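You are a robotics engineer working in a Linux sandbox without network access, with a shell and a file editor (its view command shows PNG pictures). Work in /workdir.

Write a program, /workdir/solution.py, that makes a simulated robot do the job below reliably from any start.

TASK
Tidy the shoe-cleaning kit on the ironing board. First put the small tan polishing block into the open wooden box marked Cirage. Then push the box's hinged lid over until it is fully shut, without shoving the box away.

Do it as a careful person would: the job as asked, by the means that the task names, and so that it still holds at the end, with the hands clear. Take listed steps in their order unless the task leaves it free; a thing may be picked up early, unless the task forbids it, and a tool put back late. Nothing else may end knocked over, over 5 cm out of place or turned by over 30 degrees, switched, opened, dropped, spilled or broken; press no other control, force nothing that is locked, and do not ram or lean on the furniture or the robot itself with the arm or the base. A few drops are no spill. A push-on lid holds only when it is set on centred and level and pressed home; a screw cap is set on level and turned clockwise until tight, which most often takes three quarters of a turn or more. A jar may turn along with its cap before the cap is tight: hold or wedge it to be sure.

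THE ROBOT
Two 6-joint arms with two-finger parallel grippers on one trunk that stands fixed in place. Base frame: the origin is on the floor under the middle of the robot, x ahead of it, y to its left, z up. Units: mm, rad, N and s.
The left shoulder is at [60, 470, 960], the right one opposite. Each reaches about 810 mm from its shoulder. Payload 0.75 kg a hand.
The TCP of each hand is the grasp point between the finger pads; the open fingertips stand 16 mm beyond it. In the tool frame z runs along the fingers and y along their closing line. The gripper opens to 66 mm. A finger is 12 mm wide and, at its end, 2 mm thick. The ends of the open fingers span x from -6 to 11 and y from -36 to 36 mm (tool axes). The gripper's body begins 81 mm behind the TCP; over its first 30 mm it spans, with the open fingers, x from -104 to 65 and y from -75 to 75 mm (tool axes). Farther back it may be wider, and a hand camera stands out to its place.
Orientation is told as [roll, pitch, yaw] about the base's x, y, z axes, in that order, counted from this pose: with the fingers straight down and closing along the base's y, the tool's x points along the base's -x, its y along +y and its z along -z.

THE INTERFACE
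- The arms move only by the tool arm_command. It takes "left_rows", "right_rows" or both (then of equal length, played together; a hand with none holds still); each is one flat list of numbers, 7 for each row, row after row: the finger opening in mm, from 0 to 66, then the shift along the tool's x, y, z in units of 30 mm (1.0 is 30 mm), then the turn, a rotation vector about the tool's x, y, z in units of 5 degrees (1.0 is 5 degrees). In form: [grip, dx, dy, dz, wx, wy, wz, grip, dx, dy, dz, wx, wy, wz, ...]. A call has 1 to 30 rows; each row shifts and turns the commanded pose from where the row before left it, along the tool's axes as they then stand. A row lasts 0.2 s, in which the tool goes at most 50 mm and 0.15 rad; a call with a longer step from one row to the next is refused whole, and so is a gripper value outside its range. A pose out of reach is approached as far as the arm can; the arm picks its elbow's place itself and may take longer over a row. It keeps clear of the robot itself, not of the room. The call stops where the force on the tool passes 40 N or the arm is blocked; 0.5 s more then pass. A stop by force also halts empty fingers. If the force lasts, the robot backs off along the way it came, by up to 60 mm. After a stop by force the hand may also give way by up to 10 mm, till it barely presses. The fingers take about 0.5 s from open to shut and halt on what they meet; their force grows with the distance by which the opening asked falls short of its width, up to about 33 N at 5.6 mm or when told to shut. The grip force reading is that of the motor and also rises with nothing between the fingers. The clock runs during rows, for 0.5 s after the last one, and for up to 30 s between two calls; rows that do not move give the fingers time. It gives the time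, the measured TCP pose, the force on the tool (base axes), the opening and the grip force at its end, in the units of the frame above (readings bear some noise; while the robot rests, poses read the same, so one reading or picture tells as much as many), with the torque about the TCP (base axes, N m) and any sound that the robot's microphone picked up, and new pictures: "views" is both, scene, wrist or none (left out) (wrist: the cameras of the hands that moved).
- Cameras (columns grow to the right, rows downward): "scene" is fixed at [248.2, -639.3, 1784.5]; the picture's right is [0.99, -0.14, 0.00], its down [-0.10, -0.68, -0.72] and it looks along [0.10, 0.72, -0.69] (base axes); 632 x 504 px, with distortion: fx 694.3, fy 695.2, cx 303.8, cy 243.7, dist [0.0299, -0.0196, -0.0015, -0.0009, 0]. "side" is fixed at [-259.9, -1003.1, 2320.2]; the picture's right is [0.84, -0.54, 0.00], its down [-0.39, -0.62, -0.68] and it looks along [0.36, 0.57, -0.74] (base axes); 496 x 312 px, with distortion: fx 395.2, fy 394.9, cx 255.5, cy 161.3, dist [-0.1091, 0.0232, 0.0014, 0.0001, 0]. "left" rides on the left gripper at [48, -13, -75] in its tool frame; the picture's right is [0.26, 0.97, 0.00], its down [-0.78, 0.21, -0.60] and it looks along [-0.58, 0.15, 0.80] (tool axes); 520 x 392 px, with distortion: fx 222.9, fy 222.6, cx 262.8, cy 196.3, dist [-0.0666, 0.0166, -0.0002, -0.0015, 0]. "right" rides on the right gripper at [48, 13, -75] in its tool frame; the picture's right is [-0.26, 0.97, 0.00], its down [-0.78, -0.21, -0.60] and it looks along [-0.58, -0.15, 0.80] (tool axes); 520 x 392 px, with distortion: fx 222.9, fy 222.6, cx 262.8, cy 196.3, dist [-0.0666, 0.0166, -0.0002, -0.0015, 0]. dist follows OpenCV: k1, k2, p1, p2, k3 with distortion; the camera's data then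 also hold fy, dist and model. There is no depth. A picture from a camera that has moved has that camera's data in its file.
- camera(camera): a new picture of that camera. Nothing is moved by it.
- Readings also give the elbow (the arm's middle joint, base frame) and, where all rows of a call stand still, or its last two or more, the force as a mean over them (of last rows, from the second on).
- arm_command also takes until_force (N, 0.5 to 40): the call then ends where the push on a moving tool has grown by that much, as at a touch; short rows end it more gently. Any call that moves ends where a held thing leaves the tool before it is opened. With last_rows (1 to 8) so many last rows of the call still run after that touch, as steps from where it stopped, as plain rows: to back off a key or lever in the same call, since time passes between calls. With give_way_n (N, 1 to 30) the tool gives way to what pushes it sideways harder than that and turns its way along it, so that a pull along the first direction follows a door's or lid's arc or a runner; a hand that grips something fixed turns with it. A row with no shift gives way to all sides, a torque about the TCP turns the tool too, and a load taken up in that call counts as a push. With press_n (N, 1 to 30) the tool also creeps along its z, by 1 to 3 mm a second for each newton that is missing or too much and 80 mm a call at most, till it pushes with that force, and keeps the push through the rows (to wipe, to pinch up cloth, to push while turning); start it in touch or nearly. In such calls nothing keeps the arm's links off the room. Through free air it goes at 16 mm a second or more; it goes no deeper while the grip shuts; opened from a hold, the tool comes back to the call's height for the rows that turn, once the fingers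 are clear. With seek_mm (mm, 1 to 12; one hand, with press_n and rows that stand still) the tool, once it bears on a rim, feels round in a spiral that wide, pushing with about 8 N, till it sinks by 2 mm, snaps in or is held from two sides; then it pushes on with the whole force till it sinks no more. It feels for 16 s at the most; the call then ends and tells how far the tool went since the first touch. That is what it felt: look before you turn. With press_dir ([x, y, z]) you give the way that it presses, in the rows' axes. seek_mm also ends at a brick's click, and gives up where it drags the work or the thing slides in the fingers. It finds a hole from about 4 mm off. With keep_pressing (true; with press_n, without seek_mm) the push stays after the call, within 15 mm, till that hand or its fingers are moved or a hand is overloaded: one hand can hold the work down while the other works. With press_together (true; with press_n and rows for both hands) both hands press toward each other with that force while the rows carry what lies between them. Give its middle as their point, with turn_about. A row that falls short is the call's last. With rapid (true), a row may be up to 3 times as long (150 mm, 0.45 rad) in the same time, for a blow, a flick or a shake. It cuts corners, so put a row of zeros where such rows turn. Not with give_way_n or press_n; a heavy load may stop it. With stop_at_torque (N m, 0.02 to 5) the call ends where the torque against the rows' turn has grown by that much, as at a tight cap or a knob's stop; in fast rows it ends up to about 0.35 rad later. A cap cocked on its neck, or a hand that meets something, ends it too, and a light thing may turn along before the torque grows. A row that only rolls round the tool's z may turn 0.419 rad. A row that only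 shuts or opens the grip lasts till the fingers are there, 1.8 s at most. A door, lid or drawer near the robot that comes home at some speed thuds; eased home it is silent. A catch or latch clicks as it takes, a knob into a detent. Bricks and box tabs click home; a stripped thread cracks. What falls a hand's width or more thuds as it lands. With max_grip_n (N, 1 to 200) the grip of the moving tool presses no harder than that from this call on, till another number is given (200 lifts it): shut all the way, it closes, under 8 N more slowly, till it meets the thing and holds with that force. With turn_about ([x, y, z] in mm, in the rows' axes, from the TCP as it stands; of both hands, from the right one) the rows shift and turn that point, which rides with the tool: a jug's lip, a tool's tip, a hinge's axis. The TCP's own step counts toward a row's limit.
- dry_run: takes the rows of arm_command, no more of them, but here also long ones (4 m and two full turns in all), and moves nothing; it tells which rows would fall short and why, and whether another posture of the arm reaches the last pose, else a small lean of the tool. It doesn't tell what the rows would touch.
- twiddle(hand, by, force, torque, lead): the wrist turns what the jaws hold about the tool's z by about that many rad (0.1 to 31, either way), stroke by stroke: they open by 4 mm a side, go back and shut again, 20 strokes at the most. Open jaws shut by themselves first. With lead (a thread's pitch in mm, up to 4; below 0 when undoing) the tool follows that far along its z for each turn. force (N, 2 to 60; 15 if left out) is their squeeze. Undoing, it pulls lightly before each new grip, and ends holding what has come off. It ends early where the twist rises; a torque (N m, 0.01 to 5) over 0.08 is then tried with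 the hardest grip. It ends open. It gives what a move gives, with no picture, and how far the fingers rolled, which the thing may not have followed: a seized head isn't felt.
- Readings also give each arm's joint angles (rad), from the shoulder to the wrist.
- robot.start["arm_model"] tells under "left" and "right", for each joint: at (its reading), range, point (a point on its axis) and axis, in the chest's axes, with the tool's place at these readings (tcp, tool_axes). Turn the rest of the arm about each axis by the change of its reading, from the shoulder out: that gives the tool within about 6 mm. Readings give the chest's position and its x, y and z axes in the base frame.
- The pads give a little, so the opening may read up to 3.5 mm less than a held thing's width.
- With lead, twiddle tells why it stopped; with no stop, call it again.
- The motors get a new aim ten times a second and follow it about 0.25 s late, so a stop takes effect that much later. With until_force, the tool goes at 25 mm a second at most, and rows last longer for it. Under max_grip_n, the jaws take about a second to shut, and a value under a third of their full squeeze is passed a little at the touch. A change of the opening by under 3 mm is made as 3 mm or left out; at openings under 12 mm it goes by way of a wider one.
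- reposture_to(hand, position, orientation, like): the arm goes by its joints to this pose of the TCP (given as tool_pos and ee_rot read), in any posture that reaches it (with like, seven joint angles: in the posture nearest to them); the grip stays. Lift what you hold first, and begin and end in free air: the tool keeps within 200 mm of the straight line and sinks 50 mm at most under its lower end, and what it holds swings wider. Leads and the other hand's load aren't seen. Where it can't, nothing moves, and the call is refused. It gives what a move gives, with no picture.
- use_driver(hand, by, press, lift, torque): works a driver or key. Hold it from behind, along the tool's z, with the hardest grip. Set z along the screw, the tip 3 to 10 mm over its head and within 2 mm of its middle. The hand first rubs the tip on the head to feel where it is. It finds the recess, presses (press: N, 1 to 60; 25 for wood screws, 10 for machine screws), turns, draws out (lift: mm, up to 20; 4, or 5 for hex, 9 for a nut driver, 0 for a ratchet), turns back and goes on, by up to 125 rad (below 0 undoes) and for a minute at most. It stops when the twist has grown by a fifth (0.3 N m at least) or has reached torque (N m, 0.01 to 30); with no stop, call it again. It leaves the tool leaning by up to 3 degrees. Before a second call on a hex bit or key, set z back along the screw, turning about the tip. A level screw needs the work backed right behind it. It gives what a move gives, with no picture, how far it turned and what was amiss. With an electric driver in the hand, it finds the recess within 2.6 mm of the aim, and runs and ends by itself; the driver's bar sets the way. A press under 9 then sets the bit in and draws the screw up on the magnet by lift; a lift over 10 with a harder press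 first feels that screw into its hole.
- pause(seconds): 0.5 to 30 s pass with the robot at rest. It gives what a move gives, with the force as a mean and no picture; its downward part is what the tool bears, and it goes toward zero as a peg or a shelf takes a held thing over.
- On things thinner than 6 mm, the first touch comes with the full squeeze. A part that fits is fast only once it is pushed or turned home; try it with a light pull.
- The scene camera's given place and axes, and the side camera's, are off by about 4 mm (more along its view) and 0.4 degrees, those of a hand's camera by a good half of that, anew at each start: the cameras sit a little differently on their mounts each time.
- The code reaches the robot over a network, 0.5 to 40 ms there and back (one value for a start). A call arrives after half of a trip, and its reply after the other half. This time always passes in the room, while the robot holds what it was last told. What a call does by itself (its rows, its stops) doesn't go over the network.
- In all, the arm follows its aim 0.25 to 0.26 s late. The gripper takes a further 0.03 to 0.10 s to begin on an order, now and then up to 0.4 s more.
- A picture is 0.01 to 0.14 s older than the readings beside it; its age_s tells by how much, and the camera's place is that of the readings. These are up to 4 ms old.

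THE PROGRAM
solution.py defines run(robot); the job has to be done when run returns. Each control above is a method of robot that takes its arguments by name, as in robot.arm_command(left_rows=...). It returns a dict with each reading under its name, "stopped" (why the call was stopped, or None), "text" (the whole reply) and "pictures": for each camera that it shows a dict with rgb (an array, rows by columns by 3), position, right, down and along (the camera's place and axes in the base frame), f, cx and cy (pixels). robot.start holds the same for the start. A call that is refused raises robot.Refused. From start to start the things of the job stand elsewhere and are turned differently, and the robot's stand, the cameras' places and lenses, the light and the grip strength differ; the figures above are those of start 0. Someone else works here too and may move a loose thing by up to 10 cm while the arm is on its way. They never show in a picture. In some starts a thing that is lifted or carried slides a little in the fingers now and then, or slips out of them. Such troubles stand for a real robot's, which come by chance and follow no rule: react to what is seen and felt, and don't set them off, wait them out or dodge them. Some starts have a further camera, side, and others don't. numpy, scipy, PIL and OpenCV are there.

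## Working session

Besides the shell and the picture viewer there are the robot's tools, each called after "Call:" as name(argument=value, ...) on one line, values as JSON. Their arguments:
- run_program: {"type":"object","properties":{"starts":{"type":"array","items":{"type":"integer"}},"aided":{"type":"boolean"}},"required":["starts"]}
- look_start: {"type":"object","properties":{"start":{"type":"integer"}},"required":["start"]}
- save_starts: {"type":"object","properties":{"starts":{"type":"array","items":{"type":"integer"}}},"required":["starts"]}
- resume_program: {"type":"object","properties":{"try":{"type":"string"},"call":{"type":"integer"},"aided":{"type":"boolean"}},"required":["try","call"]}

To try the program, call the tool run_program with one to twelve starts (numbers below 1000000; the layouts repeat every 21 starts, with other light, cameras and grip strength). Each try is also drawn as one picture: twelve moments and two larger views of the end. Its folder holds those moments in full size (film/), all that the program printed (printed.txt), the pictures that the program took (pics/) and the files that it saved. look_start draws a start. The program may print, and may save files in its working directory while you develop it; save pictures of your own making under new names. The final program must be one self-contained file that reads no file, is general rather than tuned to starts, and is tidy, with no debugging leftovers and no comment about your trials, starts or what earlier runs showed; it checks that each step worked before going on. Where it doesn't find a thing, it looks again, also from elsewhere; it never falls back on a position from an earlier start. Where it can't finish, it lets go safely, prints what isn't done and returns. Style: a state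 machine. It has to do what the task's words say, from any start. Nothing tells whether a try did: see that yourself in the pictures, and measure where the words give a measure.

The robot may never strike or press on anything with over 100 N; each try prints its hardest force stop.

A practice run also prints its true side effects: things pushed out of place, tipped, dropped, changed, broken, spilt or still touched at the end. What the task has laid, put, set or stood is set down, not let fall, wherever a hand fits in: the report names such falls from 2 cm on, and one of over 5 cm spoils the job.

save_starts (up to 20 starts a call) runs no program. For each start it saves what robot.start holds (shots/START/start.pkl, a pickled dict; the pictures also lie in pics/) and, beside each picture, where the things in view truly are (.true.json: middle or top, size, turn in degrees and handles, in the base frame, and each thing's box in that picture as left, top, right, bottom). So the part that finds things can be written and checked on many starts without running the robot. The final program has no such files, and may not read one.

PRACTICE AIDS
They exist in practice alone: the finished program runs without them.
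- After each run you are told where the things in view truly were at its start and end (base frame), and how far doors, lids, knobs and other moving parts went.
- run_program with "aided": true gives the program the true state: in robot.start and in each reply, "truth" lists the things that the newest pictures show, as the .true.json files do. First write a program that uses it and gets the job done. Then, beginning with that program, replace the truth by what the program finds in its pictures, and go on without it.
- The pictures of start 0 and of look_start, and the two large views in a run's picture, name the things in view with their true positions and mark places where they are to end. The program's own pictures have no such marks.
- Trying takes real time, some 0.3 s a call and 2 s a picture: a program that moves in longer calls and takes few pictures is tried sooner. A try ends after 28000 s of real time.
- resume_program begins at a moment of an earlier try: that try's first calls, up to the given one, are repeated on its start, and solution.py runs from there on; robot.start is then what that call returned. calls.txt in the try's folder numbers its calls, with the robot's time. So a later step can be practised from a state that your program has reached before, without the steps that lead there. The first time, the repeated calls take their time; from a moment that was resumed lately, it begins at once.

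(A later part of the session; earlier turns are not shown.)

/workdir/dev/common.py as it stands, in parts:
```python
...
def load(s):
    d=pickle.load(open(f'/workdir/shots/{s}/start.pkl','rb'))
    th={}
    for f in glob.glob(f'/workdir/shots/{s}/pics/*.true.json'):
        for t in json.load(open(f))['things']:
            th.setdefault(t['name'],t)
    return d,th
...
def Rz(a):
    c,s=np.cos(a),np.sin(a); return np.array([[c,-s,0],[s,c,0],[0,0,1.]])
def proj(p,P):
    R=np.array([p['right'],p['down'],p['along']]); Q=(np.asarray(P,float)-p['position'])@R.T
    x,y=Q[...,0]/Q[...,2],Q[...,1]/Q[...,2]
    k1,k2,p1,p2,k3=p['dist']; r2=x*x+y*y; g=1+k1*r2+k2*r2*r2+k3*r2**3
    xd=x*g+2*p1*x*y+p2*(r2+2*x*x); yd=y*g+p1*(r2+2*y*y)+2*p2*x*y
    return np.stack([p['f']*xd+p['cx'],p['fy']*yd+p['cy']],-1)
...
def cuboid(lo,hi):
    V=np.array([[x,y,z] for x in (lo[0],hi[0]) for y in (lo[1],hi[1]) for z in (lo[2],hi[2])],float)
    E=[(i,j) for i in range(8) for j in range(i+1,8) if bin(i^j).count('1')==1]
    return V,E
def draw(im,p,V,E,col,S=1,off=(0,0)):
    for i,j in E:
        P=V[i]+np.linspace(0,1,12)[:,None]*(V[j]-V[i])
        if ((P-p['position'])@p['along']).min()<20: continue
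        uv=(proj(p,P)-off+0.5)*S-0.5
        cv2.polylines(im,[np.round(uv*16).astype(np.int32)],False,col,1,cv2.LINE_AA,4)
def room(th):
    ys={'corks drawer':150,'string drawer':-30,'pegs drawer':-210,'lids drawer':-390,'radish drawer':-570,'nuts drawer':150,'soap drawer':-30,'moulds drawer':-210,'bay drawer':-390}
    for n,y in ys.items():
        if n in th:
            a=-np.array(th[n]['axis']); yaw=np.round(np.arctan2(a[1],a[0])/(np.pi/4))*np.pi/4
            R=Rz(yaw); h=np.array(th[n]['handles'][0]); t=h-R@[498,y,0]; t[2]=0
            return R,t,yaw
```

View /workdir/dev/o.png

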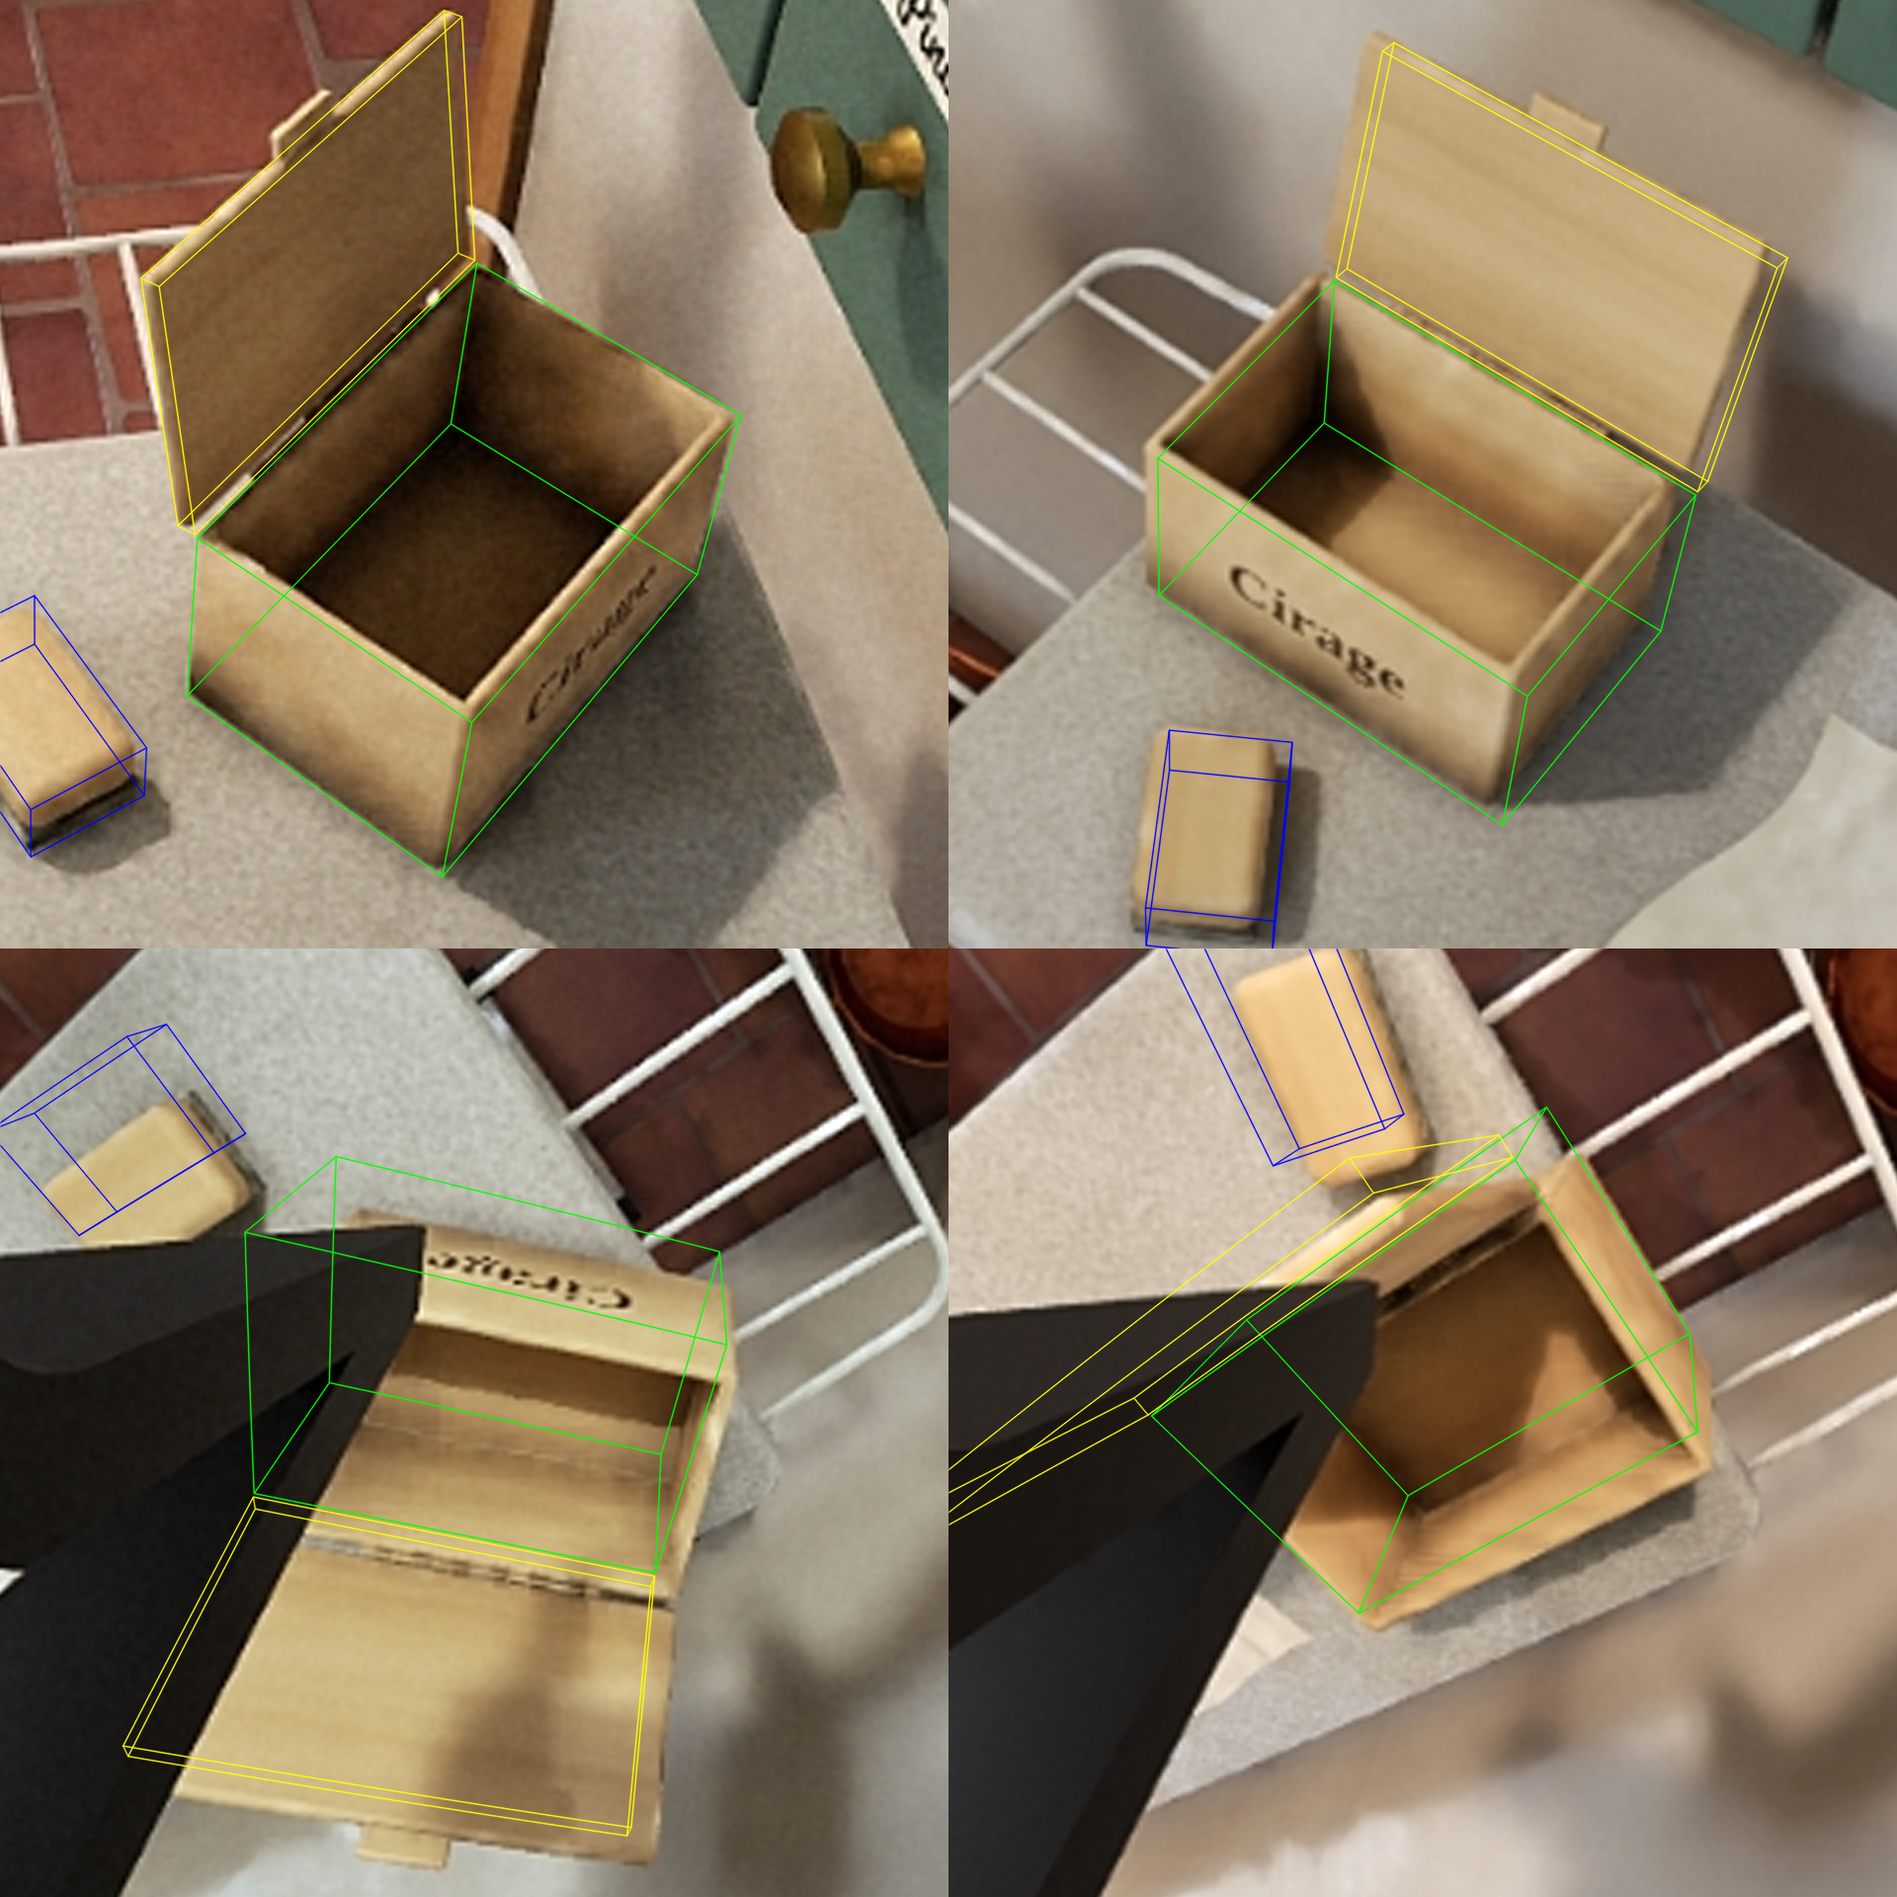

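```bash
cd /workdir/dev; cat > ov2.py <<'EOF'
from common import *
import sys
def tile(s,cam,S=2):
    d,th=load(s); p=d['pictures'][cam]; R,t,yaw=room(th)
    im=cv2.resize(p['rgb'][:,:,::-1].copy(),None,fx=S,fy=S,interpolation=cv2.INTER_CUBIC)
    x=th['shoe polish box']; Rb=Rz(np.radians(x['yaw']))
    V,E=cuboid([-90,-60,-50],[90,60,50]); draw(im,p,V@Rb.T+x['centre'],E,(0,255,0),S)
    V,E=cuboid([525,-840,1240],[720,240,1550]); draw(im,p,V@R.T+t,E,(0,255,255),S)
    V,E=cuboid([257,-800,859],[637,90,879]); draw(im,p,V@R.T+t,E,(255,255,0),S)
    V,E=cuboid([720,-800,0],[721,420,1240]); draw(im,p,V@R.T+t,E,(255,0,255),S)
    for y in (150,-30,-210,-390):
        for z in (1322,1472):
            uv=proj(p,R@[498,y,z]+t)*S; cv2.circle(im,tuple(uv.round().astype(int)),3,(0,0,255),-1)
    o=np.zeros((1008,1264,3),np.uint8); o[:im.shape[0],:im.shape[1]]=im[:1008,:1264]
    return o
L=eval(sys.argv[1])
ims=[tile(s,c) for s,c in L]
cv2.imwrite('o.png',cv2.resize(np.vstack([np.hstack(ims[:2]),np.hstack(ims[2:])]),None,fx=0.8,fy=0.8,interpolation=cv2.INTER_AREA))
EOF
python3 ov2.py "[(2,'scene'),(13,'scene'),(19,'scene'),(7,'scene')]"
```

```text
(no output)
```

View /workdir/dev/o.png

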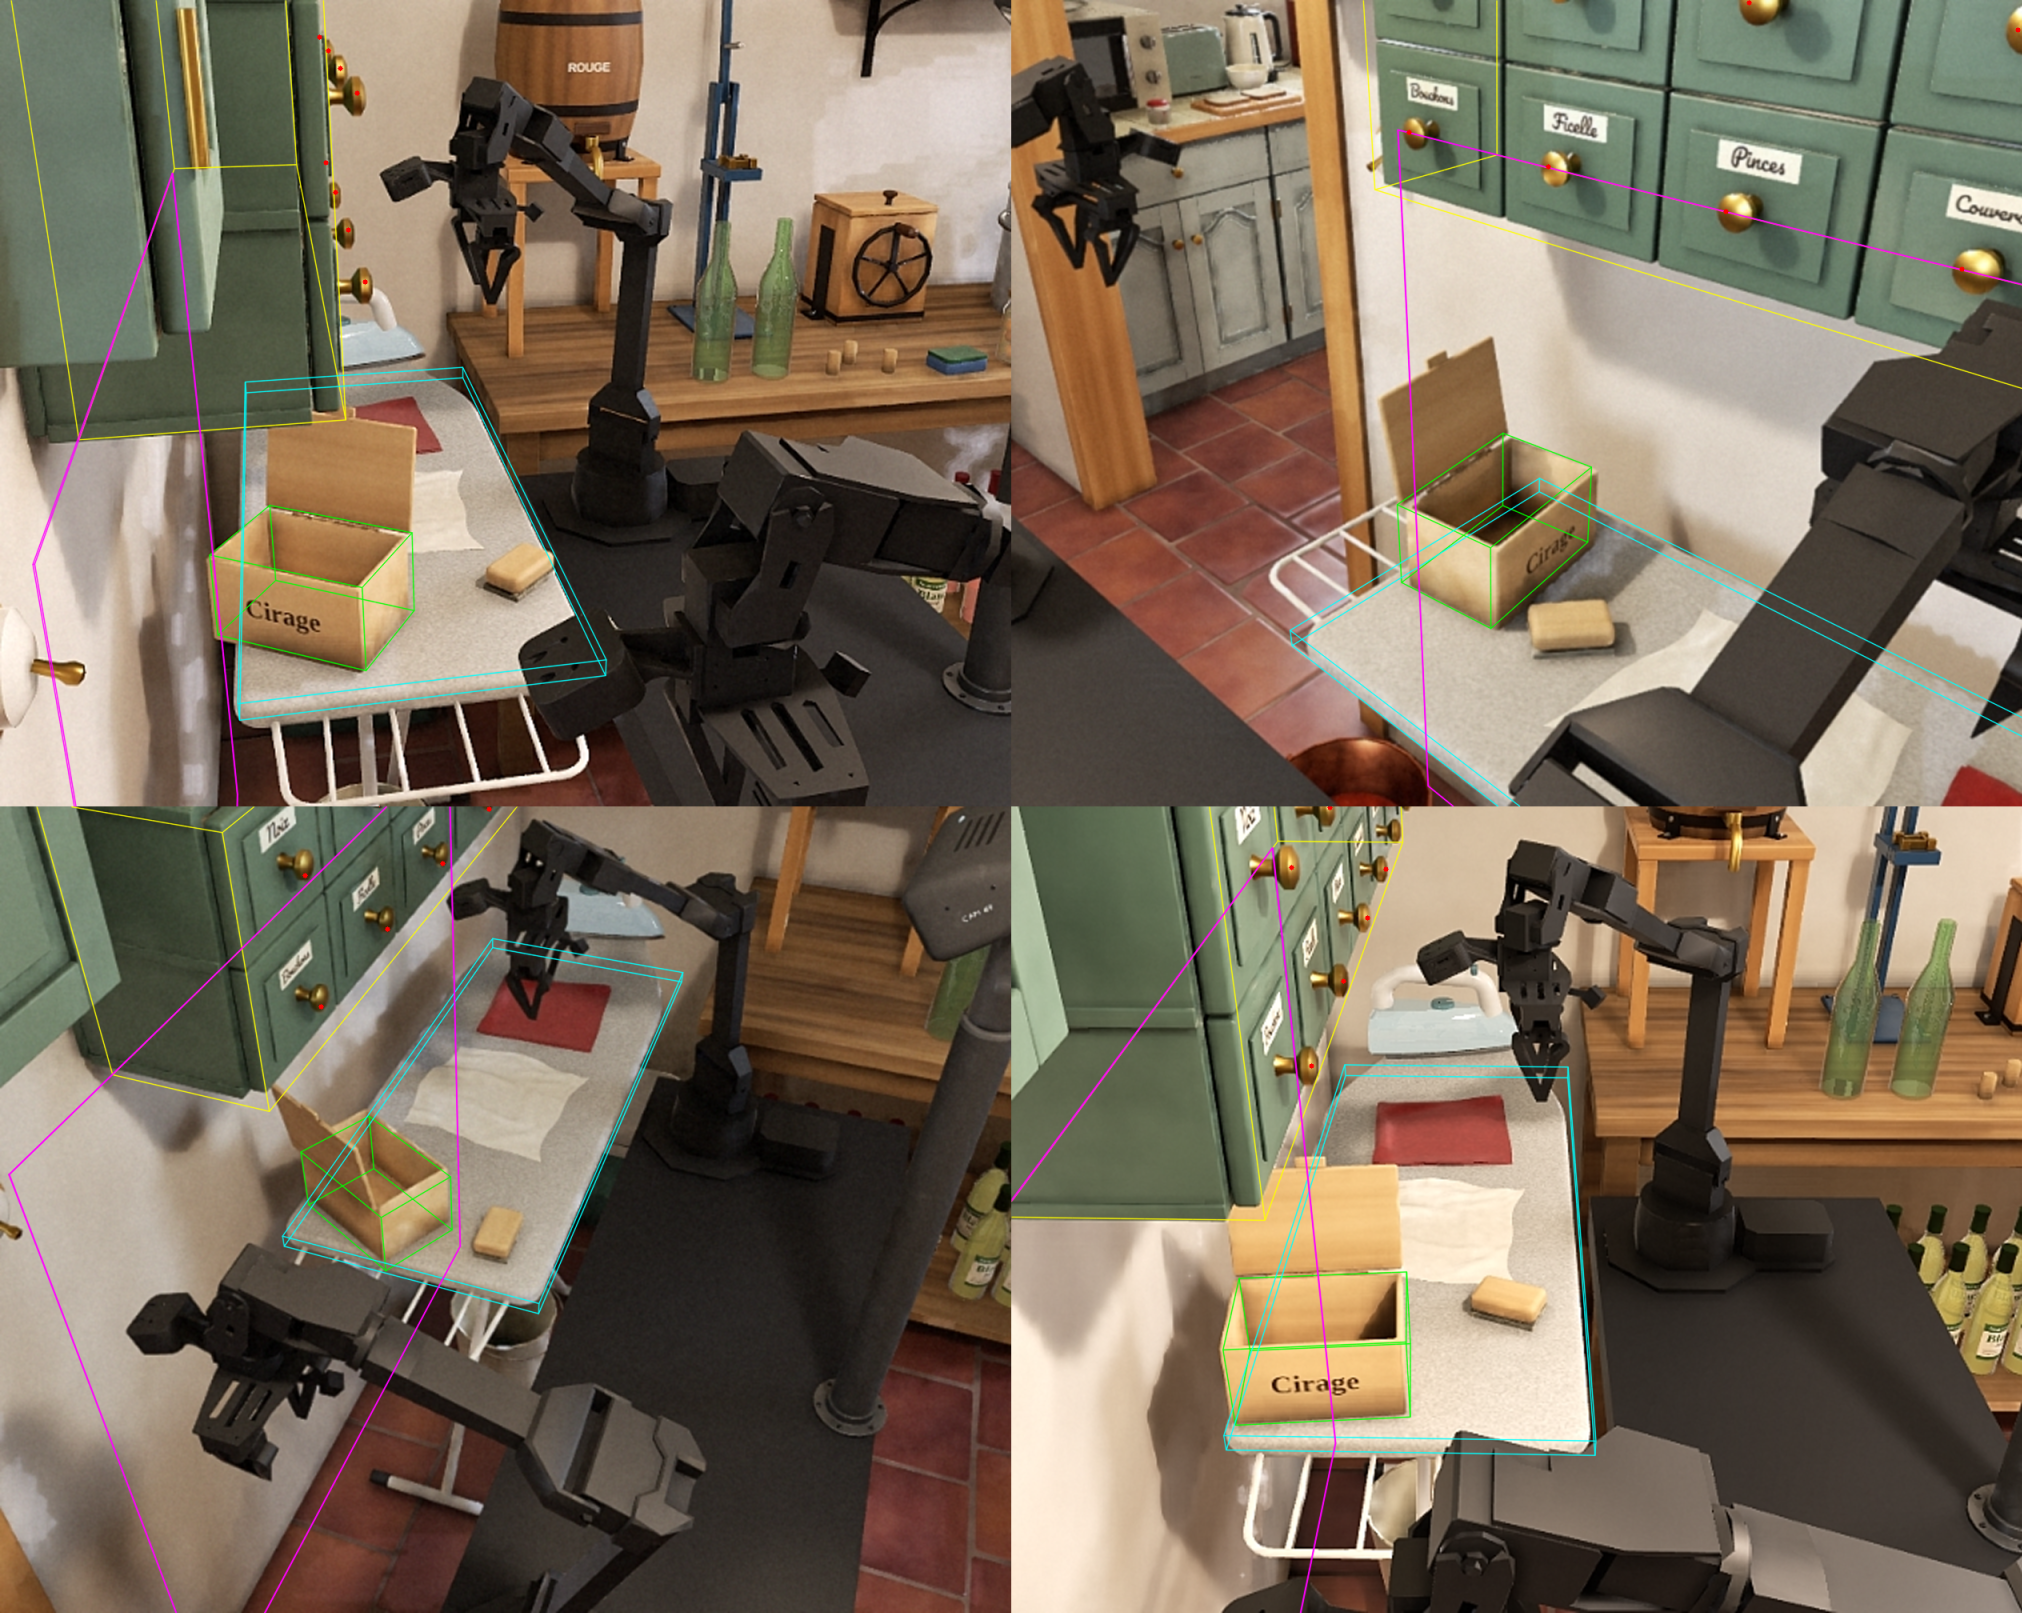

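```bash
cd /workdir/dev; cat > base.py <<'EOF'
import numpy as np, pickle, time
from scipy.spatial.transform import Rotation as Rot
DOWN=np.diag([-1.,1,-1])
def rv(v): return Rot.from_rotvec(v).as_matrix()
def lg(R): return Rot.from_matrix(R).as_rotvec()
def unit(v): v=np.asarray(v,float); return v/np.linalg.norm(v)
def frame(z,y):
    z=unit(z); y=unit(np.asarray(y,float)-z*np.dot(y,z)); return np.c_[np.cross(y,z),y,z]
LOG=[]
class Arm:
    def __init__(s,robot,side):
        s.r=robot; s.side=side; s.take(robot.start); s.cp,s.cR=s.p.copy(),s.R.copy(); s.grip=66
    def take(s,d):
        s.d=d; s.p=np.array(d[s.side+'_tool_pos']); s.R=Rot.from_euler('xyz',d[s.side+'_ee_rot']).as_matrix()@DOWN
    def rows(s,p,R,step=40,turn=0.12):
        n=max(1,int(np.ceil(max(np.linalg.norm(p-s.cp)/step,np.linalg.norm(lg(s.cR.T@R))/turn))))
        w=lg(s.cR.T@R)/n; dp=(p-s.cp)/n; out=[]
        for i in range(n):
            out.append([s.grip,*(s.cR.T@dp/30),*(np.degrees(w)/5)]); s.cp=s.cp+dp; s.cR=s.cR@rv(w)
        return out
    def send(s,rows,tag='',**kw):
        for i in range(0,len(rows),30):
            d=s.r.arm_command(**{s.side+'_rows':[float(x) for r in rows[i:i+30] for x in r]},**(kw if i+30>=len(rows) else {}))
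            s.take(d)
            if d['stopped']: break
        print(tag,'t',d['t'],'cmd',s.cp.round(1),'err',(s.p-s.cp).round(1),'rot',np.degrees(lg(s.R@s.cR.T)).round(1),'F',d[s.side+'_force'],'w',d[s.side+'_grip_width'],d[s.side+'_grip_force'],'q',d[s.side+'_joint angles'],d['stopped'])
        LOG.append((tag,s.cp.copy(),s.cR.copy(),d))
        return d
    def go(s,p,R=None,tag='',step=40,turn=0.12,still=0,**kw):
        rows=s.rows(np.asarray(p,float),s.cR if R is None else R,step,turn)+[[s.grip,0,0,0,0,0,0]]*still
        return s.send(rows,tag,**kw)
def save(): pickle.dump(LOG,open('log.pkl','wb'))
EOF
cat > e1.py <<'EOF'
def run(robot):
    a=Arm(robot,'right')
    cam=robot.start['pictures']['scene']; c=cam['position']
    P=np.array([200.,-90,1100])
    mid=P+[40,20,80]
    v=unit(mid-c)
    z=unit(np.array([0,0,-1.])-v*(-v[2])); h=np.cross(z,v)
    z=unit([0,0,-1.]); 
    d=a.go(a.cp+[-40,60,0],tag='m0')
    print(d['text'])
    zz=unit(np.array([0,0,-1.])+v*v[2])
    print(zz,h)
    for k,ang in enumerate([0,-45,-90,-135]):
        R=rv([0,0,np.radians(ang)])@frame([0,0,-1],np.cross([0,0,1],v))
        R=rv(np.cross([0,0,-1],zz)/np.linalg.norm(np.cross([0,0,-1],zz))*np.arccos(-zz[2])*0.8)@R
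        a.grip=66
        a.go(P,R,tag=f'open{ang}',still=2,views='both')
        a.grip=0
        a.go(P,R,tag=f'shut{ang}',still=4,views='both')
    a.grip=66
    a.go(P,DOWN,tag='down',still=2,views='both')
    for k in range(3): a.go(a.cp,tag='still',still=2)
    for dp in ([0,0,10],[0,0,-10],[10,0,0],[-10,0,0],[0,10,0],[0,-10,0],[3,0,0],[3,0,0],[3,0,0],[0,0,3],[0,0,3],[0,0,3]):
        a.go(a.cp+dp,tag=str(dp),still=1)
    print(robot.dry_run(right_rows=[66,0,0,1,0,0,0]))
    print(robot.camera(camera='scene').keys())
    print(a.d['text'], a.d.keys())
    save()
EOF
cat base.py e1.py > ../solution.py
```

```text
(no output)
```

Call:
run_program(starts=[23], aided=true)

```text
start 23: the program ran to its end; ended at 36 s after 27 calls; force stops 0; side effects: none; picture: runs/003_start23/film.png
truly, at the start (base frame, mm): felt polishing block middle [257.0, -235.0, 895.0], turned 42.0 degrees; shoe polish box middle [502.0, -188.0, 929.0], turned 148.0 degrees; shoe polish box lid middle [462.0, -253.0, 1039.0], turned to 100.3 degrees (shut 0.0, open 105.0); pegs drawer middle [538.0, -360.0, 1316.0], slid to 0.0 (shut 0.0, open 133.0); string drawer middle [538.0, -180.0, 1316.0], slid to 0.0 (shut 0.0, open 133.0); lids drawer middle [538.0, -540.0, 1316.0], slid to 0.0 (shut 0.0, open 133.0); moulds drawer middle [538.0, -360.0, 1466.0], slid to 0.0 (shut 0.0, open 133.0); creased napkin middle [402.0, -445.0, 880.0], its own corners [[283.0, -318.0, 880.0], [272.0, -544.0, 883.0], [502.0, -559.0, 880.0], [515.0, -335.0, 881.0]], 100% lying open; back kitchen light switch middle [650.0, 310.0, 1193.0], turned to 22.0 degrees (shut -22.0, open 22.0); soap drawer middle [538.0, -180.0, 1466.0], slid to 0.0 (shut 0.0, open 133.0); bay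 drawer middle [538.0, -540.0, 1466.0], slid to 0.0 (shut 0.0, open 133.0); corks drawer middle [538.0, 0.0, 1316.0], slid to 0.0 (shut 0.0, open 133.0)
truly, at the end (base frame, mm): felt polishing block middle [257.0, -235.0, 895.0], turned 42.0 degrees; shoe polish box middle [502.0, -188.0, 929.0], turned 148.0 degrees; shoe polish box lid middle [462.0, -253.0, 1039.0], turned to 100.3 degrees (shut 0.0, open 105.0); back kitchen light switch middle [650.0, 310.0, 1193.0], turned to 22.0 degrees (shut -22.0, open 22.0); corks drawer middle [538.0, 0.0, 1316.0], slid to 0.0 (shut 0.0, open 133.0); string drawer middle [538.0, -180.0, 1316.0], slid to 0.0 (shut 0.0, open 133.0)
truly, parts that move: shoe polish box lid turns from 0 (shut) to 105 (open) degrees: 100.3 at the start, 100.3 to 100.3 on the way, 100.3 at the end; pegs drawer slides from 0 (shut) to 133 (open) mm: 0 at the start, 0 to 0 on the way, 0 at the end; string drawer slides from 0 (shut) to 133 (open) mm: 0 at the start, 0 to 0 on the way, 0 at the end; lids drawer slides from 0 (shut) to 133 (open) mm: 0 at the start, 0 to 0 on the way, 0 at the end; moulds drawer slides from 0 (shut) to 133 (open) mm: 0 at the start, 0 to 0 on the way, 0 at the end; back kitchen light switch turns from -22 (shut) to 22 (open) degrees: 22 at the start, 22 to 22 on the way, 22 at the end; soap drawer slides from 0 (shut) to 133 (open) mm: 0 at the start, 0 to 0 on the way, 0 at the end; bay drawer slides from 0 (shut) to 133 (open) mm: 0 at the start, 0 to 0 on the way, 0 at the end
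6.0 0.1 q [1.173, 0.15, 0.0, 1.23, 0.051, 1.71, 1.014] None
{'stopped': None, 'text': 'every row is in reach', 'every row is in reach': '', 'truth': [{'name': 'felt polishing block', 'centre': [257.0, -235.0, 895.0], 'size': [80.0, 50.0, 32.0], 'yaw': 42.0, 'tilt': 0, 'foot_top_z': [879.0, 911.0]}, {'name': 'shoe polish box', 'centre': [502.0, -188.0, 929.0], 'size': [180.0, 120.0, 100.0], 'yaw': 148.0, 'tilt': 0, 'foot_top_z': [879.0, 979.0]}, {'name': 'shoe polish box lid', 'centre': [462.0, -253.0, 1039.0], 'handles': [[455.0, -264.0, 1104.0]], 'moves': 'turns', 'axis': [0.85, -0.52, 0.0], 'pivot': [470.0, -240.0, 979.0], 'now': 100.3, 'shut_open': [0.0, 105.0]}, {'name': 'back kitchen light switch', 'centre': [650.0, 310.0, 1193.0], 'handles': [[647.0, 310.0, 1192.0]], 'moves': 'turns', 'axis': [0.0, -1.0, 0.0], 'pivot': [667.0, 310.0, 1200.0], 'now': 22.0, 'shut_open': [-22.0, 22.0]}, {'name': 'corks drawer', 'centre': [538.0, 0.0, 1316.0], 'handles': [[448.0, 0.0, 1322.0]], 'moves': 'slides', 'axis': [-1.0, 0.0, 0.0], 'now': 0.0, 'shut_open': [0.0, 133.0]}, {'name': 'string drawer', 'centre': [538.0, -180.0, 1316.0], 'handles': [[448.0, -180.0, 1322.0]], 'moves': 'slides', 'axis': [-1.0, 0.0, 0.0], 'now': 0.0, 'shut_open': [0.0, 133.0]}], 'pictures': {}}
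dict_keys(['stopped', 'text', 'taken', 'truth', 'pictures'])
t: 36.4
left_tool_pos: [299.8, 470.1, 1158.3]
left_ee_rot: [-0.003, 0.009, 0.0]
left_force: [0.0, -0.6, 0.0]
left_torque: [0.04, -0.02, -0.02]
left_grip_width: 66.0
left_grip_force: 0.0
left_joint angles: [-0.003, -0.337, 0.0, 1.585, 0.005, 1.902, -0.003]
left_elbow: [17.0, 470.0, 1263.0]
right_tool_pos: [209.1, -89.5, 1104.9]
right_ee_rot: [0.07, 0.016, 0.168]
right_force: [-7.3, -14.8, -12.2]
right_torque: [0.28, -0.21, -0.09]
right_grip_width: 66.0
right_grip_force: 0.1
right_joint angles: [1.173, 0.15, 0.0, 1.23, 0.051, 1.71, 1.014]
right_elbow: [99.7, -374.0, 1248.1]
right joints allow a turn about the tool's z of: [1.92, -4.014]
chest position: [0.0, -0.2, 960.0]
chest axes: [[1.0, 0.0, 0.0], [0.0, 1.0, 0.0], [0.0, 0.0, 1.0]] dict_keys(['stopped', 'text', 't', 'left_tool_pos', 'left_ee_rot', 'left_force', 'left_torque', 'left_grip_width', 'left_grip_force', 'left_joint angles', 'left_elbow', 'right_tool_pos', 'right_ee_rot', 'right_force', 'right_torque', 'right_grip_width', 'right_grip_force', 'right_joint angles', 'right_elbow', "right joints allow a turn about the tool's z of", 'chest position', 'chest axes', 'truth', 'pictures'])
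```

```bash
cd /workdir/runs/003_start23; ls . pics film; cut -c1-260 printed.txt | head -60; cat calls.txt | cut -c1-200 | head
```

```text
.:
calls.txt
film
film.png
log.pkl
pics
printed.txt
solution.py

film:
00_0s.png
01_3s.png
02_5s.png
03_9s.png
04_12s.png
05_14s.png
06_16s.png
07_17s.png
08_22s.png
09_33s.png
10_36s.png
11_36s.png

pics:
000_left.json
000_left.png
000_right.json
000_right.png
000_scene.json
000_scene.png
000_side.json
000_side.png
002_right.json
002_right.png
002_scene.json
002_scene.png
003_right.json
003_right.png
003_scene.json
003_scene.png
004_right.json
004_right.png
004_scene.json
004_scene.png
005_right.json
005_right.png
005_scene.json
005_scene.png
006_right.json
006_right.png
006_scene.json
006_scene.png
007_right.json
007_right.png
007_scene.json
007_scene.png
008_right.json
008_right.png
008_scene.json
008_scene.png
009_right.json
009_right.png
009_scene.json
009_scene.png
010_right.json
010_right.png
010_scene.json
010_scene.png
029_scene.json
029_scene.png
m0 t 0.9 cmd [ 224.  -264.3 1212. ] err [-1.2 -2.5 -0.3] rot [-0.3 -0.  -0.1] F [-6.3, -9.3, -14.0] w 66.0 0.1 q [0.895, -0.194, 0.0, 1.258, 0.0, 2.091, 0.895] None
t: 0.9
left_tool_pos: [300.0, 469.8, 1158.4]
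left_ee_rot: [-0.003, 0.007, -0.002]
left_force: [0.5, -1.2, 0.3]
left_torque: [0.1, -0.08, 0.05]
left_grip_width: 66.0
left_grip_force: 0.0
left_joint angles: [-0.002, -0.337, 0.0, 1.585, 0.003, 1.901, -0.003]
left_elbow: [17.0, 470.0, 1263.0]
right_tool_pos: [222.8, -266.8, 1211.7]
right_ee_rot: [-0.01, 0.009, 0.0]
right_force: [-6.3, -9.3, -14.0]
right_torque: [0.08, -0.12, -0.01]
right_grip_width: 66.0
right_grip_force: 0.1
right_joint angles: [0.895, -0.194, 0.0, 1.258, 0.0, 2.091, 0.895]
right_elbow: [60.1, -469.1, 1266.2]
right joints allow a turn about the tool's z of: [2.094, -3.84]
chest position: [0.0, -0.2, 960.0]
chest axes: [[1.0, 0.0, 0.0], [0.0, 1.0, 0.0], [0.0, 0.0, 1.0]]
[-0.50618274 -0.16199111 -0.8470761 ] [ 0.30479729 -0.95241725  0.        ]
open0 t 3.1 cmd [ 200.  -90. 1100.] err [-0.6  0.2 -2.5] rot [-0.5 -0.5 -0.1] F [-11.5, -19.7, -11.6] w 66.0 0.1 q [1.075, 0.394, 0.0, 0.962, 0.344, 2.094, 0.897] None
shut0 t 5.2 cmd [ 200.  -90. 1100.] err [-1.5  0.5 -1.7] rot [-0.5 -0.3 -0.2] F [-8.6, -18.5, -10.8] w 0.0 23.6 q [1.075, 0.396, 0.0, 0.958, 0.347, 2.098, 0.901] None
open-45 t 7.5 cmd [ 200.  -90. 1100.] err [-0.6  0.7 -1.8] rot [-0.2 -0.4  0.2] F [-4.6, -8.0, -3.6] w 66.0 0.2 q [1.075, 0.398, 0.0, 0.955, 0.346, 2.098, 1.677] None
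shut-45 t 9.5 cmd [ 200.  -90. 1100.] err [-0.6  0.7 -1.9] rot [-0.2 -0.4  0.2] F [-2.4, -5.1, -2.2] w 0.0 23.8 q [1.075, 0.398, 0.0, 0.955, 0.346, 2.098, 1.677] None
open-90 t 11.8 cmd [ 200.  -90. 1100.] err [-0.6  0.4 -1.8] rot [-0.5 -0.2  0.1] F [-5.0, -10.3, -2.9] w 66.0 0.1 q [1.075, 0.398, 0.0, 0.955, 0.347, 2.1, 2.464] None
shut-90 t 13.8 cmd [ 200.  -90. 1100.] err [-0.5  0.5 -1.7] rot [-0.4 -0.3  0.2] F [-7.7, -14.6, -7.5] w 0.0 24.0 q [1.075, 0.398, 0.0, 0.953, 0.346, 2.1, 2.464] None
open-135 t 15.5 cmd [ 200.  -90. 1100.] err [ 0.4  0.8 -2.4] rot [ 4.1  1.2 10. ] F [5.0, 9.9, 8.3] w 66.0 0.1 q [1.073, 0.4, 0.0, 0.953, 0.344, 2.098, 3.054] None
shut-135 t 17.4 cmd [ 200.  -90. 1100.] err [ 0.5  0.5 -2.3] rot [4.  1.1 9.8] F [-8.3, -14.0, -8.5] w 0.0 24.1 q [1.073, 0.4, 0.0, 0.953, 0.344, 2.1, 3.06] None
down t 22.0 cmd [ 200.  -90. 1100.] err [  1.5   2.8 -11.5] rot [2.7 1.5 9.5] F [6.1, 17.8, 9.0] w 66.0 0.1 q [1.194, 0.154, 0.0, 1.281, 0.045, 1.676, 1.033] None
still t 23.1 cmd [ 200.  -90. 1100.] err [  1.5   2.7 -11.6] rot [2.7 1.5 9.5] F [6.0, 16.8, 7.7] w 66.0 0.0 q [1.194, 0.154, 0.0, 1.283, 0.045, 1.676, 1.033] None
still t 24.2 cmd [ 200.  -90. 1100.] err [  1.4   2.5 -11.6] rot [2.7 1.5 9.5] F [6.0, 15.8, 7.2] w 66.0 0.1 q [1.194, 0.154, 0.0, 1.283, 0.045, 1.676, 1.033] None
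still t 25.4 cmd [ 200.  -90. 1100.] err [  1.4   2.4 -11.6] rot [2.7 1.5 9.5] F [5.3, 14.5, 5.7] w 66.0 0.0 q [1.194, 0.152, 0.0, 1.285, 0.045, 1.676, 1.033] None
[0, 0, 10] t 26.3 cmd [ 200.  -90. 1110.] err [  0.5   0.9 -14.9] rot [2.6 1.6 9.5] F [-0.4, 0.9, -5.8] w 66.0 0.0 q [1.194, 0.152, 0.0, 1.262, 0.047, 1.7, 1.033] None
[0, 0, -10] t 27.2 cmd [ 200.  -90. 1100.] err [  1.1   3.  -11.3] rot [3.  1.7 9.5] F [6.2, 18.0, 9.4] w 66.0 0.1 q [1.194, 0.152, 0.0, 1.283, 0.049, 1.674, 1.033] None
[10, 0, 0] t 28.1 cmd [ 210.  -90. 1100.] err [-1.9  1.8 -7.4] rot [3.5 1.4 9.5] F [-5.6, -11.4, -9.7] w 66.0 0.1 q [1.176, 0.152, 0.0, 1.272, 0.051, 1.676, 1.016] None
[-10, 0, 0] t 29.0 cmd [ 200.  -90. 1100.] err [  1.7   3.  -10. ] rot [3.1 1.7 9.5] F [8.0, 16.9, 8.4] w 66.0 0.0 q [1.192, 0.152, 0.0, 1.279, 0.051, 1.676, 1.03] None
[0, 10, 0] t 29.9 cmd [ 200.  -80. 1100.] err [-2.6 -2.5 -3.2] rot [4.2 1.2 9.6] F [-4.6, -16.2, -11.7] w 66.0 0.0 q [1.206, 0.15, 0.0, 1.258, 0.051, 1.677, 1.045] None
[0, -10, 0] t 30.9 cmd [ 200.  -90. 1100.] err [ -0.3   3.6 -11.1] rot [3.1 1.6 9.6] F [6.0, 17.0, 8.6] w 66.0 0.1 q [1.197, 0.15, 0.0, 1.285, 0.051, 1.672, 1.035] None
[3, 0, 0] t 31.8 cmd [ 203.  -90. 1100.] err [ -0.1   2.4 -10.9] rot [3.1 1.6 9.6] F [0.3, 2.9, -1.0] w 66.0 0.0 q [1.189, 0.15, 0.0, 1.285, 0.051, 1.672, 1.028] None
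[3, 0, 0] t 32.7 cmd [ 206.  -90. 1100.] err [ -1.    1.5 -10.6] rot [3.1 1.6 9.5] F [-4.6, -6.5, -10.3] w 66.0 0.1 q [1.183, 0.15, 0.0, 1.283, 0.051, 1.672, 1.023] None
[3, 0, 0] t 33.6 cmd [ 209.  -90. 1100.] err [-1.1  1.  -8.4] rot [3.4 1.4 9.5] F [-4.2, -9.2, -11.2] w 66.0 0.0 q [1.176, 0.15, 0.0, 1.276, 0.051, 1.674, 1.016] None
[0, 0, 3] t 34.5 cmd [ 209.  -90. 1103.] err [-0.9  1.  -7.7] rot [3.5 1.4 9.5] F [-5.4, -9.2, -10.6] w 66.0 0.0 q [1.176, 0.15, 0.0, 1.264, 0.051, 1.686, 1.016] None
[0, 0, 3] t 35.5 cmd [ 209.  -90. 1106.] err [-0.2  0.3 -6.5] rot [3.7 1.3 9.5] F [-6.1, -11.8, -10.7] w 66.0 0.0 q [1.173, 0.15, 0.0, 1.25, 0.051, 1.696, 1.014] None
[0, 0, 3] t 36.4 cmd [ 209.  -90. 1109.] err [ 0.1  0.5 -4.1] rot [3.9 1.3 9.6] F [-7.3, -14.8, -12.2] w 66.0 0.1 q [1.173, 0.15, 0.0, 1.23, 0.051, 1.71, 1.014] None
{'stopped': None, 'text': 'every row is in reach', 'every row is in reach': '', 'truth': [{'name': 'felt polishing block', 'centre': [257.0, -235.0, 895.0], 'size': [80.0, 50.0, 32.0], 'yaw': 42.0, 'tilt': 0, 'foot_top_z': [879.0, 911.0]}, {'name': 'shoe polis
dict_keys(['stopped', 'text', 'taken', 'truth', 'pictures'])
t: 36.4
left_tool_pos: [299.8, 470.1, 1158.3]
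left_ee_rot: [-0.003, 0.009, 0.0]
left_force: [0.0, -0.6, 0.0]
left_torque: [0.04, -0.02, -0.02]
left_grip_width: 66.0
left_grip_force: 0.0
left_joint angles: [-0.003, -0.337, 0.0, 1.585, 0.005, 1.902, -0.003]
left_elbow: [17.0, 470.0, 1263.0]
right_tool_pos: [209.1, -89.5, 1104.9]
right_ee_rot: [0.07, 0.016, 0.168]
right_force: [-7.3, -14.8, -12.2]
1 0.9 s arm_command
2 3.1 s arm_command
3 5.2 s arm_command
4 7.5 s arm_command
5 9.5 s arm_command
6 11.8 s arm_command
7 13.8 s arm_command
8 15.5 s arm_command
9 17.4 s arm_command
10 22.0 s arm_command
```

View /workdir/runs/003_start23/film.png

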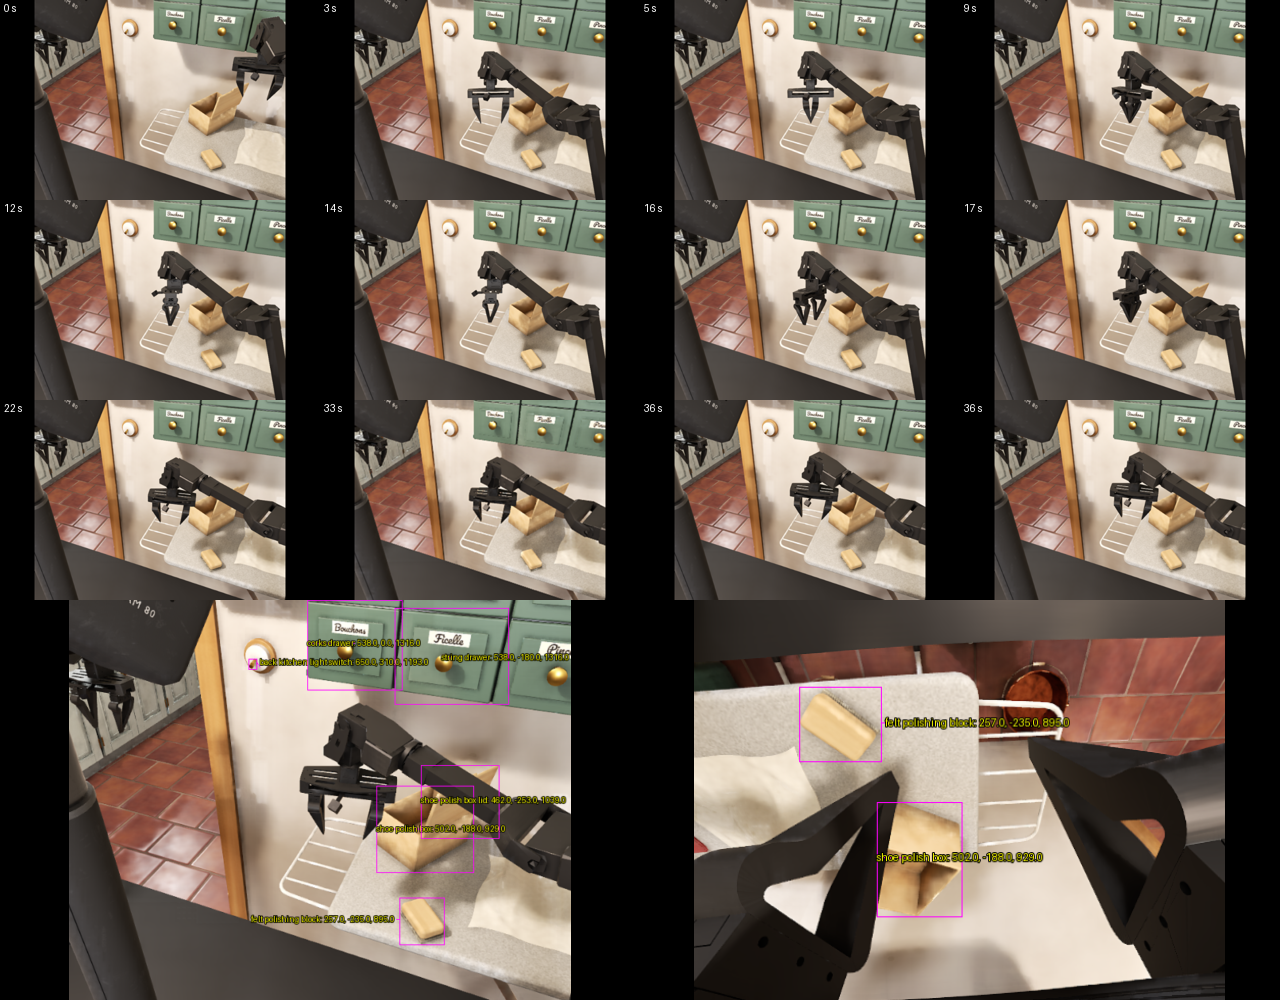

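```bash
cd /workdir/dev; cat > ov3.py <<'EOF'
from common import *
from base import *
L=pickle.load(open('../runs/003_start23/log.pkl','rb'))
def tile(k,plane,S=4):
    tag,cp,cR,d=L[k]; p=d['pictures']['scene']
    P=np.array(d['right_tool_pos']); R=Rot.from_euler('xyz',d['right_ee_rot']).as_matrix()@DOWN
    print(tag,(unit(P+R@[0,0,-80]-p['position'])@R).round(2))
    W=120; c=proj(p,P+R@[0,0,-100]); off=np.round(c-W).astype(int)
    M=np.array([[S,0,-(off[0]-0.5)*S-0.5],[0,S,-(off[1]-0.5)*S-0.5]],float)
    im=cv2.warpAffine(p['rgb'][:,:,::-1].copy(),M,(2*W*S,2*W*S),flags=cv2.INTER_CUBIC)
    im=(255*(im/255.)**0.6).astype(np.uint8)
    e=np.eye(3)[plane]
    for u in range(-120,121,20):
        V=np.array([e*u+[0,0,20],e*u+[0,0,-240]])@R.T+P; draw(im,p,V,[(0,1)],(0,255,0) if u%100 else (0,0,255),S,off)
        cv2.putText(im,str(u),tuple(((proj(p,V[0])-off)*S).astype(int)+[-10,15]),0,0.45,(255,0,0),1)
    for z in range(-240,21,20):
        V=np.array([e*-120+[0,0,z],e*120+[0,0,z]])@R.T+P; draw(im,p,V,[(0,1)],(0,255,0) if z%100 else (0,0,255),S,off)
        cv2.putText(im,str(z),tuple(((proj(p,V[0])-off)*S).astype(int)),0,0.45,(255,0,0),1)
    return im
ims=[tile(1,1),tile(2,1),tile(5,0),tile(6,0)]
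cv2.imwrite('o.png',np.vstack([np.hstack(ims[:2]),np.hstack(ims[2:])]))
EOF
python3 ov3.py
```

```text
open0 [-0.99  0.    0.13]
shut0 [-0.99  0.    0.13]
open-90 [-0.    0.99  0.13]
shut-90 [-0.    0.99  0.13]
```

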